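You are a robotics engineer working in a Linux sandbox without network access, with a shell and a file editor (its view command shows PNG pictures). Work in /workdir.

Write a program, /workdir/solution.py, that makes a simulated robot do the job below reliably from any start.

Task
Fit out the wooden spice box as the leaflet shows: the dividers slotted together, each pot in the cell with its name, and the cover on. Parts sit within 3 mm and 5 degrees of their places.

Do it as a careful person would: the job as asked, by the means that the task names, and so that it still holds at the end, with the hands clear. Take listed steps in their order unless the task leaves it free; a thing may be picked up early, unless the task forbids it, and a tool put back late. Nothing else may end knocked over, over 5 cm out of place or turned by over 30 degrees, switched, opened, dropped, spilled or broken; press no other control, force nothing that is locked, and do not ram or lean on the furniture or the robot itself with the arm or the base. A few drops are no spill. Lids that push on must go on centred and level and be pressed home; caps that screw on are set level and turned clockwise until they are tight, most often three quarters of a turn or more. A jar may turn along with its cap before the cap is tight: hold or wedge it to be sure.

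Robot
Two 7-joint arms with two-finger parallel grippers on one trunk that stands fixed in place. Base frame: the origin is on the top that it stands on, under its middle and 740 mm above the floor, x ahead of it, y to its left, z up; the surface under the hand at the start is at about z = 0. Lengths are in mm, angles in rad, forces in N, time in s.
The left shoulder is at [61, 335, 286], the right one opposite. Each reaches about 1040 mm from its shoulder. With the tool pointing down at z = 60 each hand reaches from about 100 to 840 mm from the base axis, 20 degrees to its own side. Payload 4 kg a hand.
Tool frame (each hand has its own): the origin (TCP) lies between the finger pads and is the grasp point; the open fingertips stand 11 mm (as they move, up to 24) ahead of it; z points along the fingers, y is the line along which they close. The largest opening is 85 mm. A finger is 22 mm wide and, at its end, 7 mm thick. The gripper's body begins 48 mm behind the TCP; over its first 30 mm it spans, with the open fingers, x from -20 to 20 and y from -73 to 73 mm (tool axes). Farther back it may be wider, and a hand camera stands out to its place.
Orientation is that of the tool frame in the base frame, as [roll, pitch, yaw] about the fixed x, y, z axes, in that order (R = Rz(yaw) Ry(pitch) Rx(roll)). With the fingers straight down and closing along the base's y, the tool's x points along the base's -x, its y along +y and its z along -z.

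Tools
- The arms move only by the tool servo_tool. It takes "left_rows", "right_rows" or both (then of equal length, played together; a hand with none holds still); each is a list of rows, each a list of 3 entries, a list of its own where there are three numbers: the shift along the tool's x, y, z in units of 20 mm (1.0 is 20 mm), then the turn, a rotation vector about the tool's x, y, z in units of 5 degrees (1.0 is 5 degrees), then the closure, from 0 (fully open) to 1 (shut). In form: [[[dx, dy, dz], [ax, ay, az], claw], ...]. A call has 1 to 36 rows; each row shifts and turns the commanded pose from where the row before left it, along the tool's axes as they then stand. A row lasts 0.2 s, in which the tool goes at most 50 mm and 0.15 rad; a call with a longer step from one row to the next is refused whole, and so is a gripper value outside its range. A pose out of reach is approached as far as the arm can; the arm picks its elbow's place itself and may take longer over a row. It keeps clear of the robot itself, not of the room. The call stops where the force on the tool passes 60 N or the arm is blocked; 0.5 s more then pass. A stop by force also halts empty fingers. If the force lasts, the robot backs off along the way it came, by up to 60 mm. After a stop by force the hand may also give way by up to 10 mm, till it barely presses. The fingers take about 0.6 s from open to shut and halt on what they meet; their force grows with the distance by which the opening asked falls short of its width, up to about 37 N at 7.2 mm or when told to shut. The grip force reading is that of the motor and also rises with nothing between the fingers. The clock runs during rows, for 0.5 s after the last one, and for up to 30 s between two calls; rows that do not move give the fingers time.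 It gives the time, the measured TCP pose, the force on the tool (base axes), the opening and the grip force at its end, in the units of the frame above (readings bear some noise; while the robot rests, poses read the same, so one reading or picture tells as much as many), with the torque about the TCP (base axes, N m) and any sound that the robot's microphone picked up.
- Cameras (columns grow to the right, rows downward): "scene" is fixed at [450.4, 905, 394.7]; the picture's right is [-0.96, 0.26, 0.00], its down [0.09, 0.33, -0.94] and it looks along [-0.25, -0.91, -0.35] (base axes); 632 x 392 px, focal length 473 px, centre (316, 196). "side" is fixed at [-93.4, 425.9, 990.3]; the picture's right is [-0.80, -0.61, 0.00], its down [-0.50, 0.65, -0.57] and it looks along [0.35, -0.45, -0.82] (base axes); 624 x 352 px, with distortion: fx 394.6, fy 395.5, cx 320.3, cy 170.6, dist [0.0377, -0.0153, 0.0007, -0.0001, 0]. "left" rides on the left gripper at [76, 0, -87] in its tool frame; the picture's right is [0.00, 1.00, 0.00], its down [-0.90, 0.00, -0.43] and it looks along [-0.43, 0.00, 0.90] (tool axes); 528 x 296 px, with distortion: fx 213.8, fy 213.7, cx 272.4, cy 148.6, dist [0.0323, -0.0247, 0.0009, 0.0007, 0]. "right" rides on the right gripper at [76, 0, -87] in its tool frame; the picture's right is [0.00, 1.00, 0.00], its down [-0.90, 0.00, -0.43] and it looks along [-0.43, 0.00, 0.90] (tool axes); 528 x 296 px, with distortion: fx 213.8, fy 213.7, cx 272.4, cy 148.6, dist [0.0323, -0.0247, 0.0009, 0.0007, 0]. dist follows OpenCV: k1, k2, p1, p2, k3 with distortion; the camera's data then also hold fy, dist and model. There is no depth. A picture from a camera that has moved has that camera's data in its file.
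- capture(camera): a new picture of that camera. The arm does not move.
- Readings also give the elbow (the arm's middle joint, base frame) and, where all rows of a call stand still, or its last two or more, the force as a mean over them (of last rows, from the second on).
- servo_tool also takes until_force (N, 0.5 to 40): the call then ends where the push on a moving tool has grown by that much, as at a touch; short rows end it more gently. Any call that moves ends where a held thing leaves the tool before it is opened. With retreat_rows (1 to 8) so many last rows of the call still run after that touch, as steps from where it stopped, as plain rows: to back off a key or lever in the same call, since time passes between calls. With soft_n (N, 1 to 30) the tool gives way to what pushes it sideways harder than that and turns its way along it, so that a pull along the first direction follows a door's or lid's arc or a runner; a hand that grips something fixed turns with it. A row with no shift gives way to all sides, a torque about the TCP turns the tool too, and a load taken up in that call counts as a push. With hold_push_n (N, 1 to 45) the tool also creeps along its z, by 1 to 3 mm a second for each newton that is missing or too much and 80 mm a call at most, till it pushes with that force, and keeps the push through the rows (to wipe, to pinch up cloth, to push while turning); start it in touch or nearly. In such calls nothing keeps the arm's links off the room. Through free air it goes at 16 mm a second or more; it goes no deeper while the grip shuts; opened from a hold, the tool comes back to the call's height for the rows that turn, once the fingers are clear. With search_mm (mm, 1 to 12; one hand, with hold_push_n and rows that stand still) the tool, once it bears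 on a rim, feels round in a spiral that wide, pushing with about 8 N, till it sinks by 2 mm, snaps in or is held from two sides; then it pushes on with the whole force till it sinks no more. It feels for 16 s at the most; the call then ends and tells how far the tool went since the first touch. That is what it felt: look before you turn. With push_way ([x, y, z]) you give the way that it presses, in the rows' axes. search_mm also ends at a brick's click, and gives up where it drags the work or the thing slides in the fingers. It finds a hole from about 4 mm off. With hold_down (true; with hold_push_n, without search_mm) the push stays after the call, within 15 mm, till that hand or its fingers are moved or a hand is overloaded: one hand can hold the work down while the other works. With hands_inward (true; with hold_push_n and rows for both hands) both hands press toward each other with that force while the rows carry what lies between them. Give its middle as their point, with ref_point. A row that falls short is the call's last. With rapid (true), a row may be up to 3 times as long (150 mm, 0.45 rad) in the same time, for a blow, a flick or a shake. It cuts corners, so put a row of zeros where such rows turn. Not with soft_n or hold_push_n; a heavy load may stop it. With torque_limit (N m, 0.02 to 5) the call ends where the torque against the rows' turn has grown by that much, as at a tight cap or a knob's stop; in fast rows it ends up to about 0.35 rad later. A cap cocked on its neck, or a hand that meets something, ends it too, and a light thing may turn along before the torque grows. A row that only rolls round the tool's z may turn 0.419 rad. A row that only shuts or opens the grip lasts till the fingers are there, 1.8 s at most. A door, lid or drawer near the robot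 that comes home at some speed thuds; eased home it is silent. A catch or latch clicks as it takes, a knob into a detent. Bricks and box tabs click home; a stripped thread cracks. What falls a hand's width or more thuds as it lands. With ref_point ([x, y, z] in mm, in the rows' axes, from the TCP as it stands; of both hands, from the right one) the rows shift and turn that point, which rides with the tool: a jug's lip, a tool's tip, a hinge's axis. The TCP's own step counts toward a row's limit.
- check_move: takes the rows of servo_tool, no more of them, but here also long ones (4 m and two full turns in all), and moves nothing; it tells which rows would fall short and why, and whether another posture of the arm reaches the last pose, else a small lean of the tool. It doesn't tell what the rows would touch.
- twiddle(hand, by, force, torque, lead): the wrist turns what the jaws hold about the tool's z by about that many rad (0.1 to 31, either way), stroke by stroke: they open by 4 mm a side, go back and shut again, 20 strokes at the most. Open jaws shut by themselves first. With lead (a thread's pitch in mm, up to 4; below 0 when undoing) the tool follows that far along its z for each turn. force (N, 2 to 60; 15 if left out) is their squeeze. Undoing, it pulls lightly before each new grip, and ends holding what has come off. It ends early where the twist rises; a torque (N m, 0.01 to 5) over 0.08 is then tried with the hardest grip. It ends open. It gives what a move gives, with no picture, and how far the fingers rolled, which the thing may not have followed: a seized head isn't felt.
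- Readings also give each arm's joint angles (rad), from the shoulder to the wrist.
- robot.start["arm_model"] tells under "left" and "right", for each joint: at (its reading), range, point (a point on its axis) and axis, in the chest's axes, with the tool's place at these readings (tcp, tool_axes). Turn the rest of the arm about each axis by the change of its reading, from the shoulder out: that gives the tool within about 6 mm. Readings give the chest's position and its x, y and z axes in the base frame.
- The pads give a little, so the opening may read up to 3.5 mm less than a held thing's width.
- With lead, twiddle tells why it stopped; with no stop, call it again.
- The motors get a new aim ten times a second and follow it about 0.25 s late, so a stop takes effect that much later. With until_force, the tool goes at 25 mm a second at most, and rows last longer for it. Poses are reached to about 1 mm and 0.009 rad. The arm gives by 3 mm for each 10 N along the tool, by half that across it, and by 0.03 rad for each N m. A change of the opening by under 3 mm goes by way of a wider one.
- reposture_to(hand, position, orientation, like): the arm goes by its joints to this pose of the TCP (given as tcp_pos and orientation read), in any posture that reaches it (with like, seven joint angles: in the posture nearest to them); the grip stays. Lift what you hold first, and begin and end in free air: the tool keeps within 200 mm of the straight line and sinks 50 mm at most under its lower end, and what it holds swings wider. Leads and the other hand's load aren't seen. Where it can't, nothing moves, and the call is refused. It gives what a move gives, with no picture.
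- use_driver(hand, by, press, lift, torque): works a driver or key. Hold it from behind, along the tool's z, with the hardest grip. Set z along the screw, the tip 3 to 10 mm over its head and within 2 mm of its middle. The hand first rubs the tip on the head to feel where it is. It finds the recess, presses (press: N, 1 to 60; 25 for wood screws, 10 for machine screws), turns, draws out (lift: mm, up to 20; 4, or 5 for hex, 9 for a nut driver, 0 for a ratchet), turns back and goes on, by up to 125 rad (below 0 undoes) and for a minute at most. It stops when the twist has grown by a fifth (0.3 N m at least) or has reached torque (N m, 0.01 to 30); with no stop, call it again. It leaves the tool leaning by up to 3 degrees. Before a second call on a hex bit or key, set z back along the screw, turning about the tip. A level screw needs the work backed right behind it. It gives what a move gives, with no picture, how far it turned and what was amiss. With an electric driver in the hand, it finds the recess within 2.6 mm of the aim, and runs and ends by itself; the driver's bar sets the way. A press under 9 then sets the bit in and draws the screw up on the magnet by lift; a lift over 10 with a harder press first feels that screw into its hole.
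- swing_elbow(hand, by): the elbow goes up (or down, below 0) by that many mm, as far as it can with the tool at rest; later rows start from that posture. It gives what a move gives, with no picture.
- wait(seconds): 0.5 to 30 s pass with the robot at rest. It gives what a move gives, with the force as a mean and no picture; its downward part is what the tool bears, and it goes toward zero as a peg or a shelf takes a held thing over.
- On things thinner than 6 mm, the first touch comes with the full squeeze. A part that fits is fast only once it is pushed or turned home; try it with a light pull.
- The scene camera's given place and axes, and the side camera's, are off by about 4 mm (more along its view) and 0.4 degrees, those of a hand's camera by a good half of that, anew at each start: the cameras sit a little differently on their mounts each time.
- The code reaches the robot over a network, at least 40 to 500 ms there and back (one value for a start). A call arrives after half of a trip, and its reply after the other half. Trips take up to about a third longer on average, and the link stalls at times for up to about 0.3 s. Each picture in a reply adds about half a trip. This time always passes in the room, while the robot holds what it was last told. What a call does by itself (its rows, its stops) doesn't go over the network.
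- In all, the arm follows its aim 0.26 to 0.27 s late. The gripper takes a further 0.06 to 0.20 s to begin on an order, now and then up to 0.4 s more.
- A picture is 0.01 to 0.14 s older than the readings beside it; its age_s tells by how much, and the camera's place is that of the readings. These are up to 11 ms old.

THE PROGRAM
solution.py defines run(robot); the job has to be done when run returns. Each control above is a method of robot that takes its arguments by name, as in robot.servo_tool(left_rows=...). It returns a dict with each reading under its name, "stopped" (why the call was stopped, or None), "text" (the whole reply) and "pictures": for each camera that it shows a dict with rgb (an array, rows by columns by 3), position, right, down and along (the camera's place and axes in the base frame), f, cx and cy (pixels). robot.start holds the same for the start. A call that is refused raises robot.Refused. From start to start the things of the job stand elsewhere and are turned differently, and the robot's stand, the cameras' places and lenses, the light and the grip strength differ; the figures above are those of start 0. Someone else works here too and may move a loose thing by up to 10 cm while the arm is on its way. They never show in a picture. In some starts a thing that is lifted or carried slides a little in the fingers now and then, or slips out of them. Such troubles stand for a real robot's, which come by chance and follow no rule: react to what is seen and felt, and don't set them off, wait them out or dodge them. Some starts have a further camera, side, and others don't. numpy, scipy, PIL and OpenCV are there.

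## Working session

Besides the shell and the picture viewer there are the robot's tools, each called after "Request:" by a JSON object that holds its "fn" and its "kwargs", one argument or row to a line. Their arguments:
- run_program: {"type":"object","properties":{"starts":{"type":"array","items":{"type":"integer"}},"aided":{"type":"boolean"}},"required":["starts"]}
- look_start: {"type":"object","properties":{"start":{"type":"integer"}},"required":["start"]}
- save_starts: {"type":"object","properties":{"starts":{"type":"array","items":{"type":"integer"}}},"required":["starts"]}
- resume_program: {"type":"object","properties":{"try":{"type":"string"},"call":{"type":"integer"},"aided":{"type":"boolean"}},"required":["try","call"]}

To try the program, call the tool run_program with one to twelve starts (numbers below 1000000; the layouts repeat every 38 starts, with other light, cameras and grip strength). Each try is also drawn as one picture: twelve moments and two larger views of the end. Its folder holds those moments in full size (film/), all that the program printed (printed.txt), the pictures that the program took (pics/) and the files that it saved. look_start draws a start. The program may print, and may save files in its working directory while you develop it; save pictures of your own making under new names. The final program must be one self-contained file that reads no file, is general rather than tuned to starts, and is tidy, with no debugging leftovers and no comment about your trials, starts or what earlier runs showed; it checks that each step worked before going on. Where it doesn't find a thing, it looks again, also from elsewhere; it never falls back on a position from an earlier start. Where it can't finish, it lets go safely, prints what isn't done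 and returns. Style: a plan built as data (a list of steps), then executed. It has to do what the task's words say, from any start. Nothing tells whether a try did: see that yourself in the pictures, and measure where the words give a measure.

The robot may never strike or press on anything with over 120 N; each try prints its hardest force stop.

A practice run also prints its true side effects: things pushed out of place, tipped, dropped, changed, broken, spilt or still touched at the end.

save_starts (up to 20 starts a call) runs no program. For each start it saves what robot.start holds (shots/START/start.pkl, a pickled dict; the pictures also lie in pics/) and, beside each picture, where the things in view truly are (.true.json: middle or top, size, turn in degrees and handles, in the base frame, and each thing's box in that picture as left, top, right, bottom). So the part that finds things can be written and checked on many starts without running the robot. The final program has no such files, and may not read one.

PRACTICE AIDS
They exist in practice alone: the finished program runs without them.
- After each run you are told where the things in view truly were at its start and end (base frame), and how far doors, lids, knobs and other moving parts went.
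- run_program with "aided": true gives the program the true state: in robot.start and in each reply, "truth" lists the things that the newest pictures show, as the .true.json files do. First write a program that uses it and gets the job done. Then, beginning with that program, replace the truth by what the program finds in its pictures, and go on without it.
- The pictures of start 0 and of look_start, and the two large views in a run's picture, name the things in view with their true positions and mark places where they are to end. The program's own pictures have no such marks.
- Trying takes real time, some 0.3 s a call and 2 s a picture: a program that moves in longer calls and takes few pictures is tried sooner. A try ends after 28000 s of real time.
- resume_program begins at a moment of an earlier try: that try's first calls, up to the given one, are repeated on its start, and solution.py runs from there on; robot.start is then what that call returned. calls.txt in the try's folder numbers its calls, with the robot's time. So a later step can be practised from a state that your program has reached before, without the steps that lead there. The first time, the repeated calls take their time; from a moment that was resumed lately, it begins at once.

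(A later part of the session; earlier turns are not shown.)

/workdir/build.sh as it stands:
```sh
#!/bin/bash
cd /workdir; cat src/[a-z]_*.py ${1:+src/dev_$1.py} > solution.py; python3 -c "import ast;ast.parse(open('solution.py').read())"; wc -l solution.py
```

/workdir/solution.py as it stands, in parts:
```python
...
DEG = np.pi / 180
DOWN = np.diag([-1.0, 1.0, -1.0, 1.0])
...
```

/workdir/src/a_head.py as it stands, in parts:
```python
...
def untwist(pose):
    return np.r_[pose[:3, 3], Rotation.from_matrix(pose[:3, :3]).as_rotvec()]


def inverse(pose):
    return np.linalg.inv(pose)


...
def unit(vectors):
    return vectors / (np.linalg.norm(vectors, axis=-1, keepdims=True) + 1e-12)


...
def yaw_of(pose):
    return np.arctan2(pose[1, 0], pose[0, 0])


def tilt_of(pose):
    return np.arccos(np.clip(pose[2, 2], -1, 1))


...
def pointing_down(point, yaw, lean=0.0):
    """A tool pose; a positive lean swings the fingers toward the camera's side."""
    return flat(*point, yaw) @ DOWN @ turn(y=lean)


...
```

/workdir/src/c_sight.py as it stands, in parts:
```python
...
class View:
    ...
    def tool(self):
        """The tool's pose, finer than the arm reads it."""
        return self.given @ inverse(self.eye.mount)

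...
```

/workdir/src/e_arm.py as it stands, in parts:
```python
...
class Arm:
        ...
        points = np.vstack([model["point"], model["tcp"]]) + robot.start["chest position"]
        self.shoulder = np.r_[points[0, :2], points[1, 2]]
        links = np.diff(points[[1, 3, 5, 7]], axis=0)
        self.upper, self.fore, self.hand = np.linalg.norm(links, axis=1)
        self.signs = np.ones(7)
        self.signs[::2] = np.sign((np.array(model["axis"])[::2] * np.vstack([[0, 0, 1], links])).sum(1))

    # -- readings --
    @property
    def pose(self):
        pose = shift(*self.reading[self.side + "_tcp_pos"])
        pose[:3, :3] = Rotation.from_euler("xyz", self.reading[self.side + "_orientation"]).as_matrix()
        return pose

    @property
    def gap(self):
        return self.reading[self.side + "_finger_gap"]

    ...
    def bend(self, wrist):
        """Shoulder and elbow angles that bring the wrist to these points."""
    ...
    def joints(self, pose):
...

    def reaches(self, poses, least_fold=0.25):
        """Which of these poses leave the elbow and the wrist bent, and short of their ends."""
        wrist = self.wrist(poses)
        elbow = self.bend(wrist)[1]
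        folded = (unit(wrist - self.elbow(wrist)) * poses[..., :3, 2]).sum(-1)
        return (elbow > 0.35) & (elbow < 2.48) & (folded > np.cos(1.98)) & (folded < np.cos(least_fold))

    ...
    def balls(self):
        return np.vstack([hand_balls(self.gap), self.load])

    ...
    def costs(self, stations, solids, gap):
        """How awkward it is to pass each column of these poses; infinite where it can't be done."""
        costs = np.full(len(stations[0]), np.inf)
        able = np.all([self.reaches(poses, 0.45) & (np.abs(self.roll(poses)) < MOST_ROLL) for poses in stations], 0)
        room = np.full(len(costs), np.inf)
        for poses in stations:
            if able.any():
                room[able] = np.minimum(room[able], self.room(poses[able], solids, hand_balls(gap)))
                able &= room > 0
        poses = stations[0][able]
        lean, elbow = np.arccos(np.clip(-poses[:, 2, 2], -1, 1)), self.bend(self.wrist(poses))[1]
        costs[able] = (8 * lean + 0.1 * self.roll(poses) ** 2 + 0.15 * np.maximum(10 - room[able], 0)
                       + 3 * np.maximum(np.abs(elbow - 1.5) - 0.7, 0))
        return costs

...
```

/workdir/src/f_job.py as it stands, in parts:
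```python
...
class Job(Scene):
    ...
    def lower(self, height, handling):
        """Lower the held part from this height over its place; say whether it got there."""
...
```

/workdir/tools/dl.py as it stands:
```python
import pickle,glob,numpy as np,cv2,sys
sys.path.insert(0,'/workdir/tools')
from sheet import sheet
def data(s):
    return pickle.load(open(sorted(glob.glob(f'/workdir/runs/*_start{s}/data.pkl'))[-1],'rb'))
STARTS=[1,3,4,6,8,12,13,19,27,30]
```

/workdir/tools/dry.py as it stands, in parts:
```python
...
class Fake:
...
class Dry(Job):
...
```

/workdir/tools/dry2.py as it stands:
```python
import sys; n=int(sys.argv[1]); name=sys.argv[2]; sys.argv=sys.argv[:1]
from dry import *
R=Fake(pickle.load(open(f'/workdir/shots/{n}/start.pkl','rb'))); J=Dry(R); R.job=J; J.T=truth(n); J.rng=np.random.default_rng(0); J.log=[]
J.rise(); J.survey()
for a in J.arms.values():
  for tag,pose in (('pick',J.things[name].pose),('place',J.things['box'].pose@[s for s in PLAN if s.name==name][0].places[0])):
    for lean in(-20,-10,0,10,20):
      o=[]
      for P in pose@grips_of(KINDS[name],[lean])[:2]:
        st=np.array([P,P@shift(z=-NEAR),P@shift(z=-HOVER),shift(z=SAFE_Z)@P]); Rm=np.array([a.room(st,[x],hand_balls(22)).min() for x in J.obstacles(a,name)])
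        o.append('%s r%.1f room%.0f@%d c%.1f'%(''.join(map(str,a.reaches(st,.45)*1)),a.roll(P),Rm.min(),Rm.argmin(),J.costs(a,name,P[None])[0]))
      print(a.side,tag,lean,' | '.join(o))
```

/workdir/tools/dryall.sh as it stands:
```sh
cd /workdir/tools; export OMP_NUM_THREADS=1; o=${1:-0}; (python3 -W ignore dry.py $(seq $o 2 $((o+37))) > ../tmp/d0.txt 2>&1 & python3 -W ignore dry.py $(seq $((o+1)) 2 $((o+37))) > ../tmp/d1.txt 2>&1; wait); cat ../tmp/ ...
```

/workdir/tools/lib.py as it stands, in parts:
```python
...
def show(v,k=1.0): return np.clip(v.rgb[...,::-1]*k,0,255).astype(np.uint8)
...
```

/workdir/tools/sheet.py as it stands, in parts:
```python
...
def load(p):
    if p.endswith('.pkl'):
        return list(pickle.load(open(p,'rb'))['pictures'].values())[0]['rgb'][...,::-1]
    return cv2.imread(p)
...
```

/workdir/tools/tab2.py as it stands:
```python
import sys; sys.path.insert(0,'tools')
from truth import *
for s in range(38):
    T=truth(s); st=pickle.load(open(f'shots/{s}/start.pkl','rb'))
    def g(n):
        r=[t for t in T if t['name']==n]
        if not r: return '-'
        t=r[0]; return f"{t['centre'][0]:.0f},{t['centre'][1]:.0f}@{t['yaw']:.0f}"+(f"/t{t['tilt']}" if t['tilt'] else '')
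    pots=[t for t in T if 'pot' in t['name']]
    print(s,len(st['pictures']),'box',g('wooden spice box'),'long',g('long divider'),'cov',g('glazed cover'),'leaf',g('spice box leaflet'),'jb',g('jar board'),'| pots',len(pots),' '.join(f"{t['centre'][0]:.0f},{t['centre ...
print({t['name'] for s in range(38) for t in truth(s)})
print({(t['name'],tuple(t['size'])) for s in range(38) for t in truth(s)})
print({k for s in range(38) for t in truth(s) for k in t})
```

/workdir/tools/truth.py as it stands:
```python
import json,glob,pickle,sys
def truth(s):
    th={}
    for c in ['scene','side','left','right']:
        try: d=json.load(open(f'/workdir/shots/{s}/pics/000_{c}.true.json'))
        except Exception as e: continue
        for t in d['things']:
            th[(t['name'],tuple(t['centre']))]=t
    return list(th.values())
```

```bash
cd /workdir && cat tools/lib.py; cat src/dev_ins.py; python3 tools/tab2.py | head -80
```

```text
import sys; sys.path.insert(0,'/workdir/tools')
from dl import *
import glob as _g
for _f in sorted(_g.glob('/workdir/src/[a-z]_*.py')): exec(compile(open(_f).read(),_f,'exec'))
np.set_printoptions(precision=2,suppress=True,linewidth=200)
def views(s):
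    d=data(s); E={'left':Eye(),'right':Eye()}; out=[]
    for l in d['log']:
        v=View(l['pic'],E[l['side']],l['pose'],l['gap']); v.tag=l['tag']; v.side=l['side']; v.raw=l['pic']['rgb']; out.append(v)
    return out,d['truth']
def tpose(t): return flat(t['centre'][0],t['centre'][1],t['foot_top_z'][0],t['yaw']*DEG)
def show(v,k=1.0): return np.clip(v.rgb[...,::-1]*k,0,255).astype(np.uint8)
def pixel_rays(v,step=1):
    h,w=v.free.shape; uv=grid(np.arange(0,h,step),np.arange(0,w,step))[:,::-1].astype(np.float64)
    K=np.array([[v.focal[0],0,v.centre[0]],[0,v.focal[1],v.centre[1]],[0,0,1]])
    xy=cv2.undistortPoints(uv[:,None],K,np.array(v.lens,float))[:,0]
    return np.c_[xy,np.ones(len(xy))]@v.camera[:3,:3].T
KIND={'wooden spice box':'box','glazed cover':'cover','long divider':'long','short divider':'short',**{n+' pot':n for n in CELLS}}
def true_things(T):
    out=[]
    for t in T:
        if t['name'] in KIND:
            k=KIND[t['name']]; P=tpose(t)
            if k in('long','short'): P=P@shift(z=26)
            if k=='cover': P[2,3]=t['centre'][2]-29.5
            th=Thing(k,P); th.t=t; out.append(th)
    return out
def overlay(v,things,others=(),k=3,reach=2.5,crop=True,pad=12):
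    im=cv2.resize(show(v,1.2),None,fx=k,fy=k,interpolation=cv2.INTER_CUBIC); allp=[]
    for th in things:
        P,A,m,w=find_edges(v,th,[o for o in list(others)+list(things) if o is not th],reach)
        if not len(P): continue
        uv=(v.project(P)[0]+.5)*k-.5; q=(v.project(P+m[:,None]*A/(A*A).sum(1)[:,None])[0]+.5)*k-.5; allp.append(uv)
        for a,b,ww,mm in zip(uv,q,w,m):
            c=(255,0,0) if ww<=.06 else (0,255,0) if abs(mm)<1 else (0,0,255)
            cv2.circle(im,tuple((a*16).astype(int)),14,c,-1,cv2.LINE_AA,4)
            if ww>.06: cv2.line(im,tuple((a*16).astype(int)),tuple((b*16).astype(int)),c,1,cv2.LINE_AA,4)
    if crop and allp:
        a=np.vstack(allp); lo=np.maximum(a.min(0)-pad*k,0).astype(int); hi=(a.max(0)+pad*k).astype(int); im=im[lo[1]:hi[1],lo[0]:hi[0]]
    return im
def pv(P): return np.r_[P[:3,3],yaw_of(P)/DEG,tilt_of(P)/DEG]
def calibrated(s):
    vs,T=views(s); th=true_things(T); box=[t for t in th if t.kind=='box'][0]
    bv=[v for v in vs if v.tag=='box']; e=bv[0].eye
    fit(box,bv,calibrate=e,reaches=(8,6,4,2.5)); fit(box,bv+[v for v in vs if v.side=='right' and v.tag!='box'],[t for t in th if t is not box],calibrate=e,reaches=(3,2,2))
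    return vs,T,th,box
def cached(s):
    vs,T=views(s); vs[0].eye.correction=pickle.load(open('/workdir/tmp/cal.pkl','rb'))[s]; return vs,T,true_things(T)
def xviews(pat,eye):
    out=[]
    for f in sorted(glob.glob(pat)):
        d=pickle.load(open(f,'rb')); side,p=list(d['pictures'].items())[0]
        C=np.eye(4); C[:3,:3]=Rotation.from_matrix(np.array([p['right'],p['down'],p['along']]).T).as_matrix(); C[:3,3]=p['position']
        M=shift(75.7,.2,-87.1)@turn(y=-25.45*DEG)@turn(z=90*DEG)
        v=View(p,eye,C@inverse(M),85); v.raw=p['rgb']; out.append(v)
    return out
def regress(pairs,minn=25):
    """pairs: (thing, view, others). Offsets of straight edges grouped by symmetry."""
    R={}
    for t,v,oth in pairs:
        P,A,m,w=find_edges(v,t,oth,3)
        if not len(P): continue
        L=carry(inverse(t.pose),P); Al=A@t.pose[:3,:3]; eye=carry(inverse(t.pose),v.origin)
        for l,a,mm,ww in zip(L,Al,m,w):
            if ww<.08: continue
            ax=np.argmin(abs(a))
            if abs(a[ax])>1e-6: continue
            o=[k for k in range(3) if k!=ax]; sg=np.array([np.sign(l[0]) or 1,np.sign(l[1]) or 1,1])
            key=('xyz'[ax],)+tuple(float(x) for x in np.round((l*sg)[o],1))
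            R.setdefault(key,[]).append(np.r_[(a*sg)[o],mm])
    for k in sorted(R):
        a=np.array(R[k]); x=np.zeros(2)
        if len(a)<minn: continue
        for _ in range(10):
            w=1/(1+((a[:,2]-a[:,:2]@x)/.7)**2); x=np.linalg.solve((a[:,:2].T*w)@a[:,:2]+np.eye(2)*1,(a[:,:2].T*w)@a[:,2])
        print(k,len(a),x,'mad %.2f -> %.2f'%(np.median(abs(a[:,2])),np.median(abs(a[:,2]-a[:,:2]@x))))
def run(robot):
    import pickle,time
    np.set_printoptions(precision=2,suppress=True,linewidth=200)
    tr=robot.start['truth']; tr=tr.get('things',[]) if isinstance(tr,dict) else tr
    T={}
    for t in tr: T.setdefault(t['name'],[]).append(t)
    def P(t): return flat(t['centre'][0],t['centre'][1],t['foot_top_z'][0],t['yaw']*DEG)
    L,R=Arm(robot,'left'),Arm(robot,'right'); log=[]; floor=[wall([0,0,-1],0)]; A=L
    def look(tag):
        r=robot.capture(camera='left'); pic=r['pictures']['left']
        log.append(dict(tag=tag,side='left',pose=A.pose,gap=A.gap,pic=pic)); pickle.dump(dict(log=log,truth=tr),open('ins.pkl','wb'))
        return View(pic,A.eye,A.pose,A.gap)
    R.follow([R.pose,shift(z=380-R.pose[2,3])@R.pose]); R.straighten(pointing_down((350,-524,430),90*DEG))
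    box=Thing('box',P(T['wooden spice box'][0])); by=yaw_of(box.pose)
    def best(poses): return min(poses,key=lambda p:abs(A.roll(p)))
    vs=[]
    for y,h,off in((90,190,.2),(90,190,.7),(180,200,.3),(0,200,.3)):
        p=pointing_down(box.pose[:3,3],by+y*DEG)@shift(-76+off*h,0,87-h)
        if y==90 and abs(A.roll(p))>1.6: p=pointing_down(box.pose[:3,3],by+270*DEG)@shift(-76+off*h,0,87-h)
        if abs(A.roll(p))>2.7: continue
        A.go(p,floor); vs.append(look('cal'))
    q=fit(box,vs,calibrate=A.eye,reaches=(8,6,4,2.5,2)); c=untwist(A.eye.correction); print('cal',q,c[:3],c[3:]/DEG)
    def nudge(d,dyaw=0):
        Rm=A.pose[:3,:3]; A.send([np.r_[Rm.T@np.array(d,float),Rm.T@np.array([0,0,dyaw])],np.zeros(6)])
    def sixs(P): u=untwist(P); return np.r_[u[:3],u[3:]/DEG]
    for kind,t,goal in(('long',T['long divider'][0],box.pose@shift(z=FLOOR_Z+DIVIDER_HEIGHT)),('short',T['short divider'][0],box.pose@flat(32,0,FLOOR_Z+DIVIDER_HEIGHT,np.pi/2))):
        d=Thing(kind,P(t)@shift(z=25.6)); off={'long':14,'short':16}[kind]
        def hold(pose): return pose@DOWN@shift(-off if kind=='long' else off,0,16-23.7)
        d.pose=min([d.pose,d.pose@turn(z=np.pi)],key=lambda p:abs(A.roll(hold(p))))
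        A.opening=24; A.go(shift(z=150)@A.pose if A.pose[2,3]<100 else A.pose,floor); A.go(shift(z=70)@hold(d.pose),floor); v=look('div')
        print('div',fit(d,[v]),sixs(d.pose))
        A.slide(shift(z=25)@hold(d.pose)); v=look('div'); print('div',fit(d,[v],reaches=(3,2)),sixs(d.pose))
        A.slide(hold(d.pose),.3); v=look('grasp'); print('div',fit(d,[v],reaches=(3,2)),sixs(d.pose),'hold err',sixs(inverse(hold(d.pose))@v.tool))
        grip0=inverse(v.tool)@d.pose
        A.set_opening(0); print('gap',A.gap,A.force,A.reading['left_grasp_force'])
        A.slide(shift(z=70)@A.pose,.5); v=look('held'); h=Thing(kind,v.tool@grip0)
        FREE=np.array([5,1.5,.3,.005,.002,.02])
        print('held',fit(h,[v],freedom=FREE,reaches=(4,2.5,2)),sixs(inverse(v.tool)@h.pose@DOWN),sixs(grip0@DOWN)); grip=inverse(v.tool)@h.pose
        goal=min([goal,goal@turn(z=np.pi)],key=lambda p:abs(A.roll(p@inverse(grip)))); rel=inverse(box.pose)@goal
        A.go(shift(z=90)@goal@inverse(grip),floor); A.slide(shift(z=33)@goal@inverse(grip),.4)
        others=[Thing('long',box.pose@shift(z=FLOOR_Z+DIVIDER_HEIGHT))] if kind=='short' else []
        def measure(tag):
            v=look(tag); h.pose=v.tool@grip; qh=fit(h,[v],[box]+others,freedom=FREE,reaches=(3,2)); qb=fit(box,[v],[h]+others,reaches=(3,2))
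            print('   ',tag,'q %.2f %.2f'%(qh,qb),'grip',sixs(inverse(v.tool)@h.pose@DOWN),'box',sixs(box.pose)[[0,1,5]],'err',sixs(inverse(box.pose@rel)@h.pose))
            return v
        def align(extra=np.eye(4)):
            for k in range(4):
                v=measure('hover'); want=shift(z=32.5)@box.pose@rel@extra@inverse(h.pose)@v.tool
                dr=np.round(untwist(want@inverse(v.tool))[3:]/GRID_RAD)*GRID_RAD
                turned=shift(*v.tool[:3,3])@turn(*dr)@shift(*-v.tool[:3,3])@h.pose
                dp=np.round(carry(box.pose@rel@extra,[0,0,-26])+[0,0,32.5]-carry(turned,[0,0,-26]))
                if not dp[:2].any() and not dr.any() or k==3: return
                Rm=A.pose[:3,:3]; A.send([np.r_[Rm.T@dp,Rm.T@dr],np.zeros(6)])
        for dx,dy,dyaw in((0,0,0),(0,.7,0),(0,-1.2,0),(.8,0,0),(-1.3,0,0),(0,0,.6),(0,0,0)):
            align(flat(dx,dy,0,dyaw*DEG)); z0=A.pose[2,3]; b0=carry(h.pose,[0,0,-25.6])[2]
            A.send([np.zeros(6)]*3); f0,t0=A.force,A.torque
            st=A.send([np.array([0,0,1.,0,0,0])]*34,until_force=3); b=b0+A.pose[2,3]-z0
            A.send([np.array([0,0,1.,0,0,0])]+[np.zeros(6)]*3); Rg=(box.pose@rel)[:3,:3]
            print('TRY',kind,dx,dy,dyaw,'bottom %.1f'%b,bool(st),'then %.1f'%(b0+A.pose[2,3]-z0),'F',(A.force-f0)@Rg,'T',(A.torque-t0)@Rg)
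            if (dx,dy,dyaw)==(0,0,0) and log[-1].get('x') or len([l for l in log if l['tag']=='end'+kind])==6: break
            look('end'+kind); A.send([np.array([0,0,(A.pose[2,3]-z0)/6,0,0,0])]*6+[np.zeros(6)])
        A.set_opening(20); A.slide(shift(z=100)@A.pose); look('done')
0 4 box 356,-93@177 long 383,364@-95 cov 239,137@98/t5 leaf 592,-8@-88 jb 365,-350@-90 | pots 6 498,-460 362,-517 329,-241 493,-296 227,-357 215,-269
1 4 box 307,-130@-142 long 415,350@-90 cov 261,149@-32/t3 leaf 651,-120@-89 jb 415,-400@-90 | pots 6 548,-483 255,-313 268,-392 364,-549/T17 286,-521 479,-320
2 4 box 335,-130@-90 long 421,348@-89 cov 263,116@-162/t3 leaf 638,-19@-89 jb 415,-400@-90 | pots 6 490,-409 373,-552 478,-328 281,-334 509,-549 372,-344
3 4 box 300,-86@178 long 315,350@-90 cov 184,121@11/t4 leaf 533,-57@-92 jb 315,-400@-90 | pots 6 457,-423 172,-232 286,-324 242,-454 263,-580 359,-210
4 4 box 442,-300@141 long 187,117@-45 cov 302,-130@42/t6 leaf 627,-19@-44 jb 718,-407@-44 | pots 6 794,-560 600,-489/T90 627,-246/T90 877,-493 537,-480 573,-186
5 4 box 335,-130@-90 long 415,346@-88 cov 273,91@179/t4 leaf 632,-21@-87 jb 419,-405@-91 | pots 6 430,-512 273,-355 480,-414 452,-85 352,-495 479,-318
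6 4 box 331,-131@-86 long 415,350@-90 cov 244,145@-27/t3 leaf 646,-73@-89 jb 415,-400@-90 | pots 6 303,-301 369,-545/T20 484,-219/T90 268,-436 480,-551/T16 472,-117
7 4 box 386,-131@153 long 415,350@-90 cov 285,98@0/t5 leaf 645,-53@-90 jb 415,-400@-90 | pots 6 468,-306 558,-342 289,-346 371,-515 496,-570 418,-382
8 4 box 399,-279@-45 long 122,114@-47 cov 251,-76@147 leaf 546,1@-43 jb - | pots 6 524,-244 706,-488 722,-295 448,-463 696,-632 678,-385
9 4 box 296,-119@-180 long 370,360@-94 cov 298,149@-89 leaf 583,-46@-92 jb 365,-350@-90 | pots 6 325,-241 501,-409 512,-332 412,-286 329,-517 212,-370
10 4 box 326,-93@-18 long 365,400@-90 cov 212,191@102/t4 leaf 577,-3@-91 jb 365,-350@-90 | pots 6 230,-313 222,-399 496,-316 402,-262 375,-516 494,-392
11 4 box 373,-121@-7 long 415,342@-93 cov 305,108@70/t5 leaf 645,-67@-89 jb 431,-394@-90 | pots 6 407,-580 286,-385 501,-504 281,-489 470,-428 237,-296
12 4 box 328,-131@75 long 415,350@-90 cov 315,124@-173/t5 leaf 636,-41@-89 jb 415,-400@-90 | pots 6 294,-341 501,-560 476,-97 521,-356/T19 556,-469/T90 365,-578
13 4 box 185,-80@-90 long 271,395@-89 cov 100,153@-173/t3 leaf 492,-25@-88 jb 265,-350@-90 | pots 6 208,-241 404,-313 340,-141 196,-526/T90 378,-437 120,-419
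14 4 box 312,-123@-172 long 378,398@-92 cov 223,166@7/t4 leaf 587,-45@-90 jb 365,-350@-90 | pots 6 386,-397 482,-393 293,-469 250,-338 427,-498/T18 204,9
15 4 box 367,-138@19 long 401,338@-87 cov 365,121@91 leaf 616,-44@-91 jb 415,-400@-90 | pots 6 254,-308 522,-395/T19 277,-386 280,-491 402,-380 553,-474
16 4 box 335,-130@-90 long 417,344@-91 cov 245,140@-128/t3 leaf 637,-7@-92 jb 415,-400@-90 | pots 6 392,-440 307,-520/T18 251,-300 433,-569 479,-237 332,-311
17 4 box 245,-134@49 long 415,350@-90 cov 253,131@-164/t3 leaf 635,-80@-90 jb 415,-400@-90 | pots 6 535,-345 308,-365/T19 282,-466 409,-572 438,-285 494,-198
18 4 box 335,-130@-90 long 410,339@-92 cov 346,119@166 leaf 630,-29@-84 jb 418,-395@-88 | pots 6 489,-369 475,-502 385,-574 242,-329 271,-421 315,-325/T25
19 4 box 185,20@-90 long 273,488@-93 cov 411,446@-94/t5 leaf 487,59@-89 jb 265,-250@-90 | pots 6 269,-404/T13 250,-298 189,-420 331,-56 223,-134 112,-235
20 4 box 358,-337@-106 long 117,107@-46 cov 279,-61@-46 leaf 548,3@-43 jb 644,-454@-59 | pots 6 556,-255 738,-572 440,-139 518,-190 656,-627 727,-471
21 4 box 292,-115@178 long 372,386@-91 cov 346,195@5 leaf 580,19@-87 jb 365,-350@-90 | pots 6 284,-502 425,-458 492,-355 334,-393 445,-277 237,-305
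22 4 box 335,-130@-90 long 423,339@-92 cov 294,111@77/t5 leaf 642,-75@-93 jb - | pots 6 457,-177 415,-516 356,-408 539,-359 543,-504 301,-482
23 4 box 268,-141@-33 long 409,351@-92 cov 253,156@149/t4 leaf 633,-27@-85 jb 415,-400@-90 | pots 6 466,-114 304,-533 552,-514 304,-443/T16 400,-563 296,-361
24 4 box 331,-86@1 long 371,385@-89 cov 246,155@-2/t4 leaf 586,-18@-90 jb 353,-368@-88 | pots 6 438,-417 306,-477 491,-315 294,-386 439,-517/T15 212,-289
25 4 box 339,-138@-94 long 417,341@-89 cov 262,171@103/t4 leaf 631,-127@-90 jb - | pots 6 270,-464 492,-477 362,-488 292,-346 484,-208 512,-570/T19
26 4 box 362,-139@-178 long 422,348@-93 cov 234,155@-18/t3 leaf 625,-11@-91 jb 415,-400@-90 | pots 6 440,-388 527,-517 549,-350 354,-320 248,-303 276,-479
27 4 box 231,-140@-87 long 323,352@-92 cov 214,119@-90/t7 leaf 536,-82@-93 jb 315,-400@-90 | pots 6 444,-352 179,-454/T90 257,-563 361,-388 348,-309 183,-342
28 4 box 349,-120@168 long 411,348@-95 cov 209,122@173/t3 leaf 627,-28@-92 jb 413,-406@-91 | pots 6 443,-366 343,-514 544,-381 252,-303 424,-522 306,-410/T19
29 4 box 335,-130@-90 long 410,339@-89 cov 330,147@-178/t7 leaf 636,-87@-86 jb 415,-400@-90 | pots 6 351,-492 467,-235 459,-104 341,-574 260,-415 261,-297
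30 4 box 491,-221@140 long 117,117@-45 cov 207,-100@57/t6 leaf 580,-34@-45 jb 644,-426@-44 | pots 6 755,-443 713,-569/T18 552,-500 423,-331 647,-486 313,-233
31 4 box 339,-141@-90 long 432,342@-91 cov 256,192@177/t3 leaf 650,-72@-90 jb 415,-400@-90 | pots 6 527,-363/T16 420,-371 488,-148 297,-372 498,-468 476,-579
32 4 box 235,-129@-87 long 289,352@-87 cov 186,110@-1/t5 leaf 541,-33@-89 jb 315,-400@-90 | pots 6 322,-566 322,-410 451,-359 370,-176 197,-540 158,-287
33 4 box 394,-287@-58 long 123,121@-43 cov 265,-52@140 leaf 565,-17@-47 jb - | pots 6 695,-541 517,-487 579,-274/T17 587,-557 831,-451 718,-380
34 4 box 280,-128@39 long 428,353@-88 cov 275,103@178/t4 leaf 642,-79@-89 jb 415,-400@-90 | pots 6 473,-262/T31 446,-198 345,-422 350,-498 543,-496 288,-334
35 4 box 241,-87@66 long 372,402@-92 cov 232,183@73/t5 leaf 594,-24@-91 jb 365,-350@-90 | pots 6 407,-350 449,-200 408,-435 510,-322 249,-299 404,-31
36 4 box 372,-108@3 long 405,353@-88 cov 251,147@-66/t4 leaf 628,-62@-90 jb 415,-400@-90 | pots 6 550,-379 432,-399 375,-277 559,-467 276,-469 352,-576
37 4 box 433,-274@133 long 116,119@-43 cov 262,-61@138 leaf 582,-15@-45 jb 647,-414@-45 | pots 6 680,-286/T13 795,-376 696,-537 624,-488 601,-325 497,-438
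{'cardamom pot', 'spice box leaflet', 'wooden spice box', 'turmeric pot', 'cumin pot', 'mustard pot', 'short divider', 'divider board', 'jar board', 'chilli pot', 'salt pot', 'glazed cover', 'long divider'}
{('spice box leaflet', (420.0, 193.0, 265.0)), ('wooden spice box', (208.0, 144.0, 38.0)), ('divider board', (450.0, 160.0, 21.0)), ('short divider', (123.0, 4.0, 26.0)), ('cumin pot', (50.0, 50.0, 48.0)), ('glazed cover', (208.0, 144.0, 59.0)), ('mustard pot', (50.0, 50.0, 48.0)), ('long divider', (187.0, 4.0, 26.0)), ('jar board', (250.0, 170.0, 12.0)), ('chilli pot', (50.0, 50.0, 48.0)), ('cardamom pot', (50.0, 50.0, 48.0)), ('turmeric pot', (50.0, 50.0, 48.0)), ('salt pot', (50.0, 50.0, 48.0))}
{'size', 'foot_top_z', 'centre', 'yaw', 'box', 'tilt', 'name'}
```

```bash
cd /workdir/tools && python3 -W ignore dry2.py 0 'long divider'; python3 -W ignore - <<'E'
import sys; sys.argv=['x']
from dry import *
R=Fake(pickle.load(open('/workdir/shots/0/start.pkl','rb'))); J=Dry(R)
a=J.arms['left']; print(a.shoulder,a.upper,a.fore,a.hand)
for x in (150,250,300,383,450,600):
  P=pointing_down((x,364,40),np.pi); print(x,a.joints(P))
E
```

```text
left pick -20 1111 r1.0 room11@0 c2.9 | 1111 r-1.4 room11@0 c3.1
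left pick -10 1111 r1.2 room11@0 c1.5 | 0111 r-1.5 room11@0 cinf
left pick 0 0111 r1.3 room11@0 cinf | 0111 r-1.7 room11@0 cinf
left pick 10 0111 r1.5 room11@0 cinf | 1111 r-1.9 room11@0 c1.8
left pick 20 1111 r1.7 room11@0 c3.3 | 1111 r-2.0 room11@0 c3.2
left place -20 1111 r0.7 room7@0 c3.3 | 1111 r-2.0 room7@0 c3.6
left place -10 1111 r0.8 room7@0 c1.9 | 1111 r-2.1 room7@0 c2.3
left place 0 1111 r0.9 room7@0 c0.6 | 1111 r-2.2 room7@0 c1.0
left place 10 1111 r1.0 room7@0 c1.9 | 1111 r-2.3 room7@0 c2.4
left place 20 1111 r1.1 room7@0 c3.3 | 1111 r-2.4 room7@0 c3.8
right pick -20 0000 r0.3 room11@0 cinf | 1111 r-2.7 room11@0 cinf
right pick -10 0000 r0.3 room11@0 cinf | 1111 r-2.8 room11@0 cinf
right pick 0 0000 r0.3 room11@0 cinf | 0000 r-2.8 room11@0 cinf
right pick 10 0000 r0.4 room11@0 cinf | 0000 r-2.8 room11@0 cinf
right pick 20 1111 r0.4 room11@0 c2.8 | 0000 r-2.8 room11@0 cinf
right place -20 1111 r-0.5 room7@0 c3.2 | 0011 r2.1 room7@0 cinf
right place -10 1111 r-0.6 room7@0 c1.9 | 0011 r2.3 room7@0 cinf
right place 0 1111 r-0.7 room7@0 c0.5 | 0111 r2.4 room7@0 cinf
right place 10 0011 r-0.8 room7@0 cinf | 1111 r2.5 room7@0 c2.4
right place 20 0011 r-0.9 room7@0 cinf | 1111 r2.6 room7@0 c3.9
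[ 59.9 330.  285.8] 420.75355019298405 314.4709843530879 309.500032310176
150 [-0.36  0.64  0.    3.02 -0.   -0.52  0.36]
250 [-0.18  0.45  0.    2.66  0.    0.03  0.18]
300 [-0.14  0.48  0.    2.51  0.    0.16  0.14]
383 [-0.1   0.55  0.    2.25  0.    0.35  0.1 ]
450 [-0.09  0.62  0.    2.04  0.    0.48  0.09]
600 [-0.06  0.84  0.    1.49  0.    0.81  0.06]
```

```bash
cd /workdir && python3 - <<'E'
s=open('src/e_arm.py').read()
old=s[s.index("    def reaches(self, poses, least_fold=0.25):"):s.index("    @property\n    def balls(self):")]
new='''    def fold(self, poses):
        """The angle between the forearm and the tool."""
        wrist = self.wrist(poses)
        return np.arccos(np.clip((unit(wrist - self.elbow(wrist)) * poses[..., :3, 2]).sum(-1), -1, 1))

    def reaches(self, poses, spare=0.0):
        """Which of these poses keep the elbow and the wrist short of their ends, with so much to spare."""
        elbow = self.bend(self.wrist(poses))[1]
        return (elbow > 0.35 + spare) & (elbow < 2.5 - spare / 3) & (self.fold(poses) < 1.98 - spare)

'''
s=s.replace(old,new).replace("self.reaches(poses, 0.45)","self.reaches(poses, 0.12)")
s=s.replace("""                       + 3 * np.maximum(np.abs(elbow - 1.5) - 0.7, 0))""","""                       + 3 * np.maximum(np.abs(elbow - 1.5) - 0.7, 0) + 3 * np.maximum(0.3 - self.fold(poses), 0))""")
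open('src/e_arm.py','w').write(s)
E
time bash tools/dryall.sh 0; head -3 tmp/d0.txt
```

```text
 1 0 OK must:l/9 
 1 2 OK salt:r/9 
 1 4 OK turm:r/20 chil:r* chil:r/45* card:r* card:r/30* salt:r/29* 
 1 6 OK card:r* card:r/45* salt:r/10 must:r/15 
 1 8 OK must:r/9 
 1 10 OK chil:r/20 
 1 12 OK turm:l/9 salt:r/19 must:r/45* must:r/9 
 1 14 OK salt:l/9 must:r/17 
 1 16 OK must:r 
 1 18 OK must:r/10 cumi:r/4 
 1 20 OK chil:r/9 
 1 22 OK must:r 
 1 24 OK salt:r/9 must:r/14 cumi:l/10 
 1 26 OK must:l 
 1 28 OK must:r 
 1 30 OK turm:r/10 chil:r/17 
 1 32 OK long:r/9 left:r/9 must:r/9 cumi:r/30 
 1 34 OK turm:l/15 salt:r/9 cumi:r/10 
 1 36 OK must:r 
 1 1 OK card:r/9 salt:r/16 
 1 3 OK left:r/10 chil:l/10 card:l/10 salt:r/9 
 1 5 OK chil:r/9 
 1 7 OK card:r/10 
 1 9 OK card:r/10 cumi:r/20 
 1 11 OK chil:r/10 
 1 13 OK long:l/19 left:l/30 card:r/10 salt:r/15* salt:r/44* cumi:r/29 
 1 15 OK chil:r/19 card:r/10 
 1 17 OK turm:r/9 chil:r/18 salt:r/10 
 1 19 OK left:l/10 turm:r/7 card:l/20 cumi:l/29 
 1 21 OK card:r/9 
 1 23 OK salt:r/11 must:r/10 cumi:r/10 
 1 25 OK turm:r/9 salt:r/10 cumi:r/19 
 1 27 OK left:l/20 chil:r/30* chil:r/59 card:r/9 must:r/9 cumi:r/30 
 1 29 OK must:r/10 
 1 31 OK turm:r/16 salt:r/9 
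 1 33 OK card:r/17 must:r/20 
 1 35 OK turm:r/10 
 1 37 OK turm:r/13 chil:r/10 
0 OK long:l left:l righ:l turm:r chil:r card:r salt:r must:l/9 cumi:l cove:l | 369s 163 calls 78 pics cpu 6
2 OK long:l left:l righ:l turm:r chil:r card:r salt:r/9 must:r cumi:r cove:r | 365s 162 calls 78 pics cpu 7
4 OK long:r left:r righ:r turm:r/20 chil:r* chil:r/45* chil:r card:r* card:r/30* card:r salt:r/29* salt:r must:r cumi:r cove:r | 473s 211 calls 94 pics cpu 15
real	2m22.278s
user	4m23.732s
sys	0m0.449s
```

```bash
cd /workdir && git add -A src tools build.sh >/dev/null 2>&1; printf 'runs\nshots\npics\ntmp\nstart0\n__pycache__\n' > .gitignore; git add .gitignore; git commit -qm "first full draft" ; cat > src/dev_rec.py <<'E'


# ======================= development only =======================
import pickle, sys, time, traceback
np.set_printoptions(precision=1, suppress=True, linewidth=200)
_TR = None
_JOB = None
def _t(*a):
    if _TR is not None:
        print(*a, file=_TR, flush=True)
def _six(P):
    u = untwist(P); return np.r_[u[:3], u[3:] / DEG]
def _pv(P):
    return np.r_[P[:3, 3], yaw_of(P) / DEG, tilt_of(P) / DEG]
class Rec:
    def __init__(s, robot, out):
        s.robot, s.start, s.Refused, s.n, s.clock, s.out = robot, robot.start, robot.Refused, 0, 0, out
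        if out: pickle.dump(('start', {}, robot.start, None), out)
    def __getattr__(s, name):
        def call(**k):
            s.n += 1
            try:
                r = getattr(s.robot, name)(**k)
            except s.Refused as e:
                _t('#%d' % s.n, name, 'REFUSED', e)
                if s.out: pickle.dump((name, k, str(e), None), s.out)
                raise
            j = _JOB
            who = [f.name for f in traceback.extract_stack()[:-1] if f.name not in ('w', 'call', 'send', 'follow', 'look')][-3:]
            snap = dict(things={n: (t.kind, t.pose.copy()) for n, t in j.things.items()}, held=j.held, grip=j.grip, who=who,
                        placed=dict(j.placed), corr={a: j.arms[a].eye.correction for a in j.arms}) if name == 'capture' else None
            if s.out: pickle.dump((name, k, r, snap), s.out); s.out.flush()
            s.clock = r.get('clock', s.clock)
            side = k.get('hand') or k.get('camera') or ('left' if 'left_rows' in k else 'right')
            if name == 'capture':
                _t('#%d %.0fs PIC %s %s' % (s.n, s.clock, side, '>'.join(who)))
            else:
                rows = k.get(side + '_rows', [])
                _t('#%d %.0fs %s %s[%d]' % (s.n, s.clock, '>'.join(who), side[0], len(rows)), np.array(r[side + '_tcp_pos']), 'F', np.array(r[side + '_ft_force']),
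                   'gap %.1f' % r[side + '_finger_gap'], 'J', np.array(r[side + '_joint angles']), ('STOP ' + str(r['stopped'])) if r['stopped'] else '',
                   ' '.join(l for l in r['text'].split('\n') if 'sound' in l.lower() or 'heard' in l.lower()))
            return r
        return call
def _wrap(cls, name, show):
    f = getattr(cls, name)
    def w(s, *a, **k):
        t0 = time.process_time()
        try:
            r = f(s, *a, **k)
        except Trouble as e:
            _t('   !', name, type(e).__name__, e); raise
        _t('   ', name, show(s, r, *a), '(%.1fs)' % (time.process_time() - t0)); return r
    setattr(cls, name, w)
_wrap(Scene, 'refine', lambda s, r, n, *a: '%s %.2f %s' % (n, r, _pv(s.things[n].pose)))
_wrap(Scene, 'locate', lambda s, r, n, *a: '%s %s' % (n, _pv(s.things[n].pose)))
_wrap(Scene, 'calibrate', lambda s, r: _six(s.arm.eye.correction))
_wrap(Scene, 'survey', lambda s, r: ''.join('\n        %s %s' % (n, _pv(t.pose)) for n, t in s.things.items()))
_wrap(Job, 'check_hold', lambda s, r, v: 'grip %s' % _six(s.grip @ DOWN))
_wrap(Job, 'line_up', lambda s, r, p, *a: 'height %.1f err %s' % (r, _six(inverse(s.things['box'].pose @ p) @ s.things[s.held].pose)))
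_wrap(Job, 'lower', lambda s, r, *a: r)
_wrap(Job, 'plan', lambda s, r, st: '%s %s tool %s lean %.0f' % (st.name, r[0].side, (s.things[st.name].pose @ r[1])[:3, 3], np.degrees(np.arccos(-(s.things[st.name].pose @ r[1])[2, 2]))))
_wrap(Job, 'sits', lambda s, r, st, v: '%s %s %s' % (st.name, r, min((_six(inverse(s.things['box'].pose @ p) @ s.things[st.name].pose) for p in st.places), key=np.linalg.norm)))
_init = Job.__init__
def _newinit(s, robot):
    global _JOB
    _JOB = s; _init(s, robot)
Job.__init__ = _newinit
_run = run
def run(robot, record=True):
    global _TR
    _TR = open('trace.txt', 'w') if record else sys.stdout
    rec = Rec(robot, open('rec.pkl', 'wb') if record else None)
    try:
        _run(rec)
    except Exception:
        _t(traceback.format_exc()); raise
    print('clock %.0f calls %d cpu %.0f' % (rec.clock, rec.n, time.process_time()))
E
./build.sh rec
```

```text
1701 solution.py
bash: git: command not found
bash: git: command not found
```

Request:
{"fn": "run_program", "kwargs": {
  "starts": [2,7],
  "aided": true
}}

```text
start 2: the program ran to its end; ended at 570 s after 245 calls; force stops 0; side effects: none; picture: runs/011_start2/film.png
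truly, at the start (base frame, mm): wooden spice box middle [335.0, -130.0, 19.0], turned -90.0 degrees; long divider middle [421.0, 348.0, 25.0], turned -89.0 degrees; short divider middle [373.0, 347.0, 25.0], turned -89.0 degrees; short divider middle [469.0, 349.0, 25.0], turned -89.0 degrees; turmeric pot middle [490.0, -409.0, 36.0], turned -96.0 degrees; chilli pot middle [373.0, -552.0, 24.0], turned 74.0 degrees; cardamom pot middle [478.0, -328.0, 36.0], turned -145.0 degrees; salt pot middle [281.0, -334.0, 24.0], turned -12.0 degrees; mustard pot middle [509.0, -549.0, 24.0], turned 2.0 degrees; cumin pot middle [372.0, -344.0, 36.0], turned 31.0 degrees; glazed cover middle [263.0, 116.0, 37.0], turned -162.0 degrees; spice box leaflet middle [638.0, -19.0, 133.0], turned -89.0 degrees; jar board middle [415.0, -400.0, 6.0], turned -90.0 degrees; divider board middle [423.0, 228.0, 11.0], turned -89.0 degrees
truly, at the end (base frame, mm): wooden spice box middle [335.0, -130.0, 19.0], turned -90.0 degrees; long divider middle [421.0, 348.0, 25.0], turned -89.0 degrees; short divider middle [373.0, 347.0, 25.0], turned -89.0 degrees; short divider middle [469.0, 349.0, 25.0], turned -89.0 degrees; turmeric pot middle [490.0, -409.0, 36.0], turned -96.0 degrees; chilli pot middle [373.0, -552.0, 24.0], turned 74.0 degrees; cardamom pot middle [478.0, -328.0, 36.0], turned -145.0 degrees; salt pot middle [281.0, -334.0, 24.0], turned -12.0 degrees; mustard pot middle [509.0, -549.0, 24.0], turned 2.0 degrees; cumin pot middle [372.0, -344.0, 36.0], turned 31.0 degrees; glazed cover middle [263.0, 116.0, 37.0], turned -162.0 degrees; jar board middle [415.0, -400.0, 6.0], turned -90.0 degrees
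long divider: the box is not where it was
long divider: the box is not where it was
long divider: the box is not where it was
long divider: the box is not where it was
long divider: the box is not where it was
long divider: the box is not where it was
long divider: the box is not where it was
long divider: the box is not where it was
Not done: long divider, left divider, right divider, turmeric, chilli, cardamom, salt, mustard, cumin, cover
clock 570 calls 245 cpu 199

start 7: the program crashed; ended at 828 s after 461 calls; force stops 0; side effects: none; picture: runs/011_start7/film.png
truly, at the start (base frame, mm): wooden spice box middle [386.0, -131.0, 19.0], turned 153.0 degrees; long divider middle [415.0, 350.0, 25.0], turned -90.0 degrees; short divider middle [367.0, 350.0, 25.0], turned -90.0 degrees; short divider middle [463.0, 350.0, 25.0], turned -90.0 degrees; turmeric pot middle [468.0, -306.0, 36.0], turned -143.0 degrees; chilli pot middle [558.0, -342.0, 24.0], turned -123.0 degrees; cardamom pot middle [289.0, -346.0, 24.0], turned 105.0 degrees; salt pot middle [371.0, -515.0, 36.0], turned 132.0 degrees; mustard pot middle [496.0, -570.0, 24.0], turned -174.0 degrees; cumin pot middle [418.0, -382.0, 36.0], turned -179.0 degrees; glazed cover middle [285.0, 98.0, 38.0], turned 0.0 degrees; divider board middle [415.0, 230.0, 11.0], turned -90.0 degrees; spice box leaflet middle [645.0, -53.0, 133.0], turned -90.0 degrees; jar board middle [415.0, -400.0, 6.0], turned -90.0 degrees
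truly, at the end (base frame, mm): wooden spice box middle [385.0, -131.0, 19.0], turned 153.0 degrees; long divider middle [385.0, -131.0, 21.0], turned 153.0 degrees; short divider middle [356.0, -116.0, 21.0], turned 64.0 degrees; short divider middle [413.0, -145.0, 21.0], turned -117.0 degrees; turmeric pot middle [468.0, -306.0, 36.0], turned -143.0 degrees; chilli pot middle [558.0, -342.0, 24.0], turned -123.0 degrees; cardamom pot middle [289.0, -346.0, 24.0], turned 105.0 degrees; salt pot middle [371.0, -515.0, 36.0], turned 132.0 degrees; mustard pot middle [496.0, -570.0, 24.0], turned -174.0 degrees; cumin pot middle [418.0, -382.0, 36.0], turned -179.0 degrees; glazed cover middle [285.0, 98.0, 38.0], turned 0.0 degrees; jar board middle [415.0, -400.0, 6.0], turned -90.0 degrees
he right divider is not between the fingers
right divider: the right divider is not between the fingers
The right divider is in its place.
turmeric: the box is not where it was
a pot is not in sight
the left arm fell short
turmeric: the box is not where it was
the left arm fell short
the left arm fell short
the left arm fell short
the left arm fell short
the left arm fell short
the left arm fell short
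turmeric: no camera gets to see the place [-78. 196.  30.]
the left arm fell short
turmeric: the box is not where it was
the left arm fell short
the left arm fell short
the left arm fell short
the left arm fell short
the left arm fell short
the left arm fell short
turmeric: no camera gets to see the place [-78. 128.  30.]
the left arm fell short
the left arm fell short
the left arm fell short
the left arm fell short
Traceback (most recent call last):
  File "solution.py", line 1698, in run
    _run(rec)
    ~~~~^^^^^
  File "solution.py", line 1620, in run
    while undone and job.carry_out(undone[0]):
                     ~~~~~~~~~~~~~^^^^^^^^^^^
  File "solution.py", line 1578, in carry_out
    self.survey()
    ~~~~~~~~~~~^^
  File "solution.py", line 1673, in w
    r = f(s, *a, **k)
  File "solution.py", line 1201, in survey
    return self.take_stock(views)
           ~~~~~~~~~~~~~~~^^^^^^^
  File "solution.py", line 1223, in take_stock
    found["box"] = Thing("box", best("box", self.box_pattern(), np.arange(0, 360, 6)))
                                ~~~~^^^^^^^^^^^^^^^^^^^^^^^^^^^^^^^^^^^^^^^^^^^^^^^^^
  File "solution.py", line 1212, in best
    score, pose = chart().best(pattern, yaws * DEG)
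                  ~~~~~~~~~~~~^^^^^^^^^^^^^^^^^^^^^
  File "solution.py", line 582, in best
    score = self.score([(material, carry(turn(z=yaw), points)) for material, points in pattern])
  File "solution.py", line 576, in score
    return np.exp(np.mean([np.log(self.mean(*part) + 0.03) for part in pattern], 0))
                                  ~~~~~~~~~^^^^^^^
  File "solution.py", line 568, in mean
    plain = self.map(material, z)
  File "solution.py", line 559, in map
    self.maps[material, z] = (total / weights).astype(np.float32)
                             ^^^^^^^^^^^^^^^^^^^^^^^^
AttributeError: 'float' object has no attribute 'astype'
```

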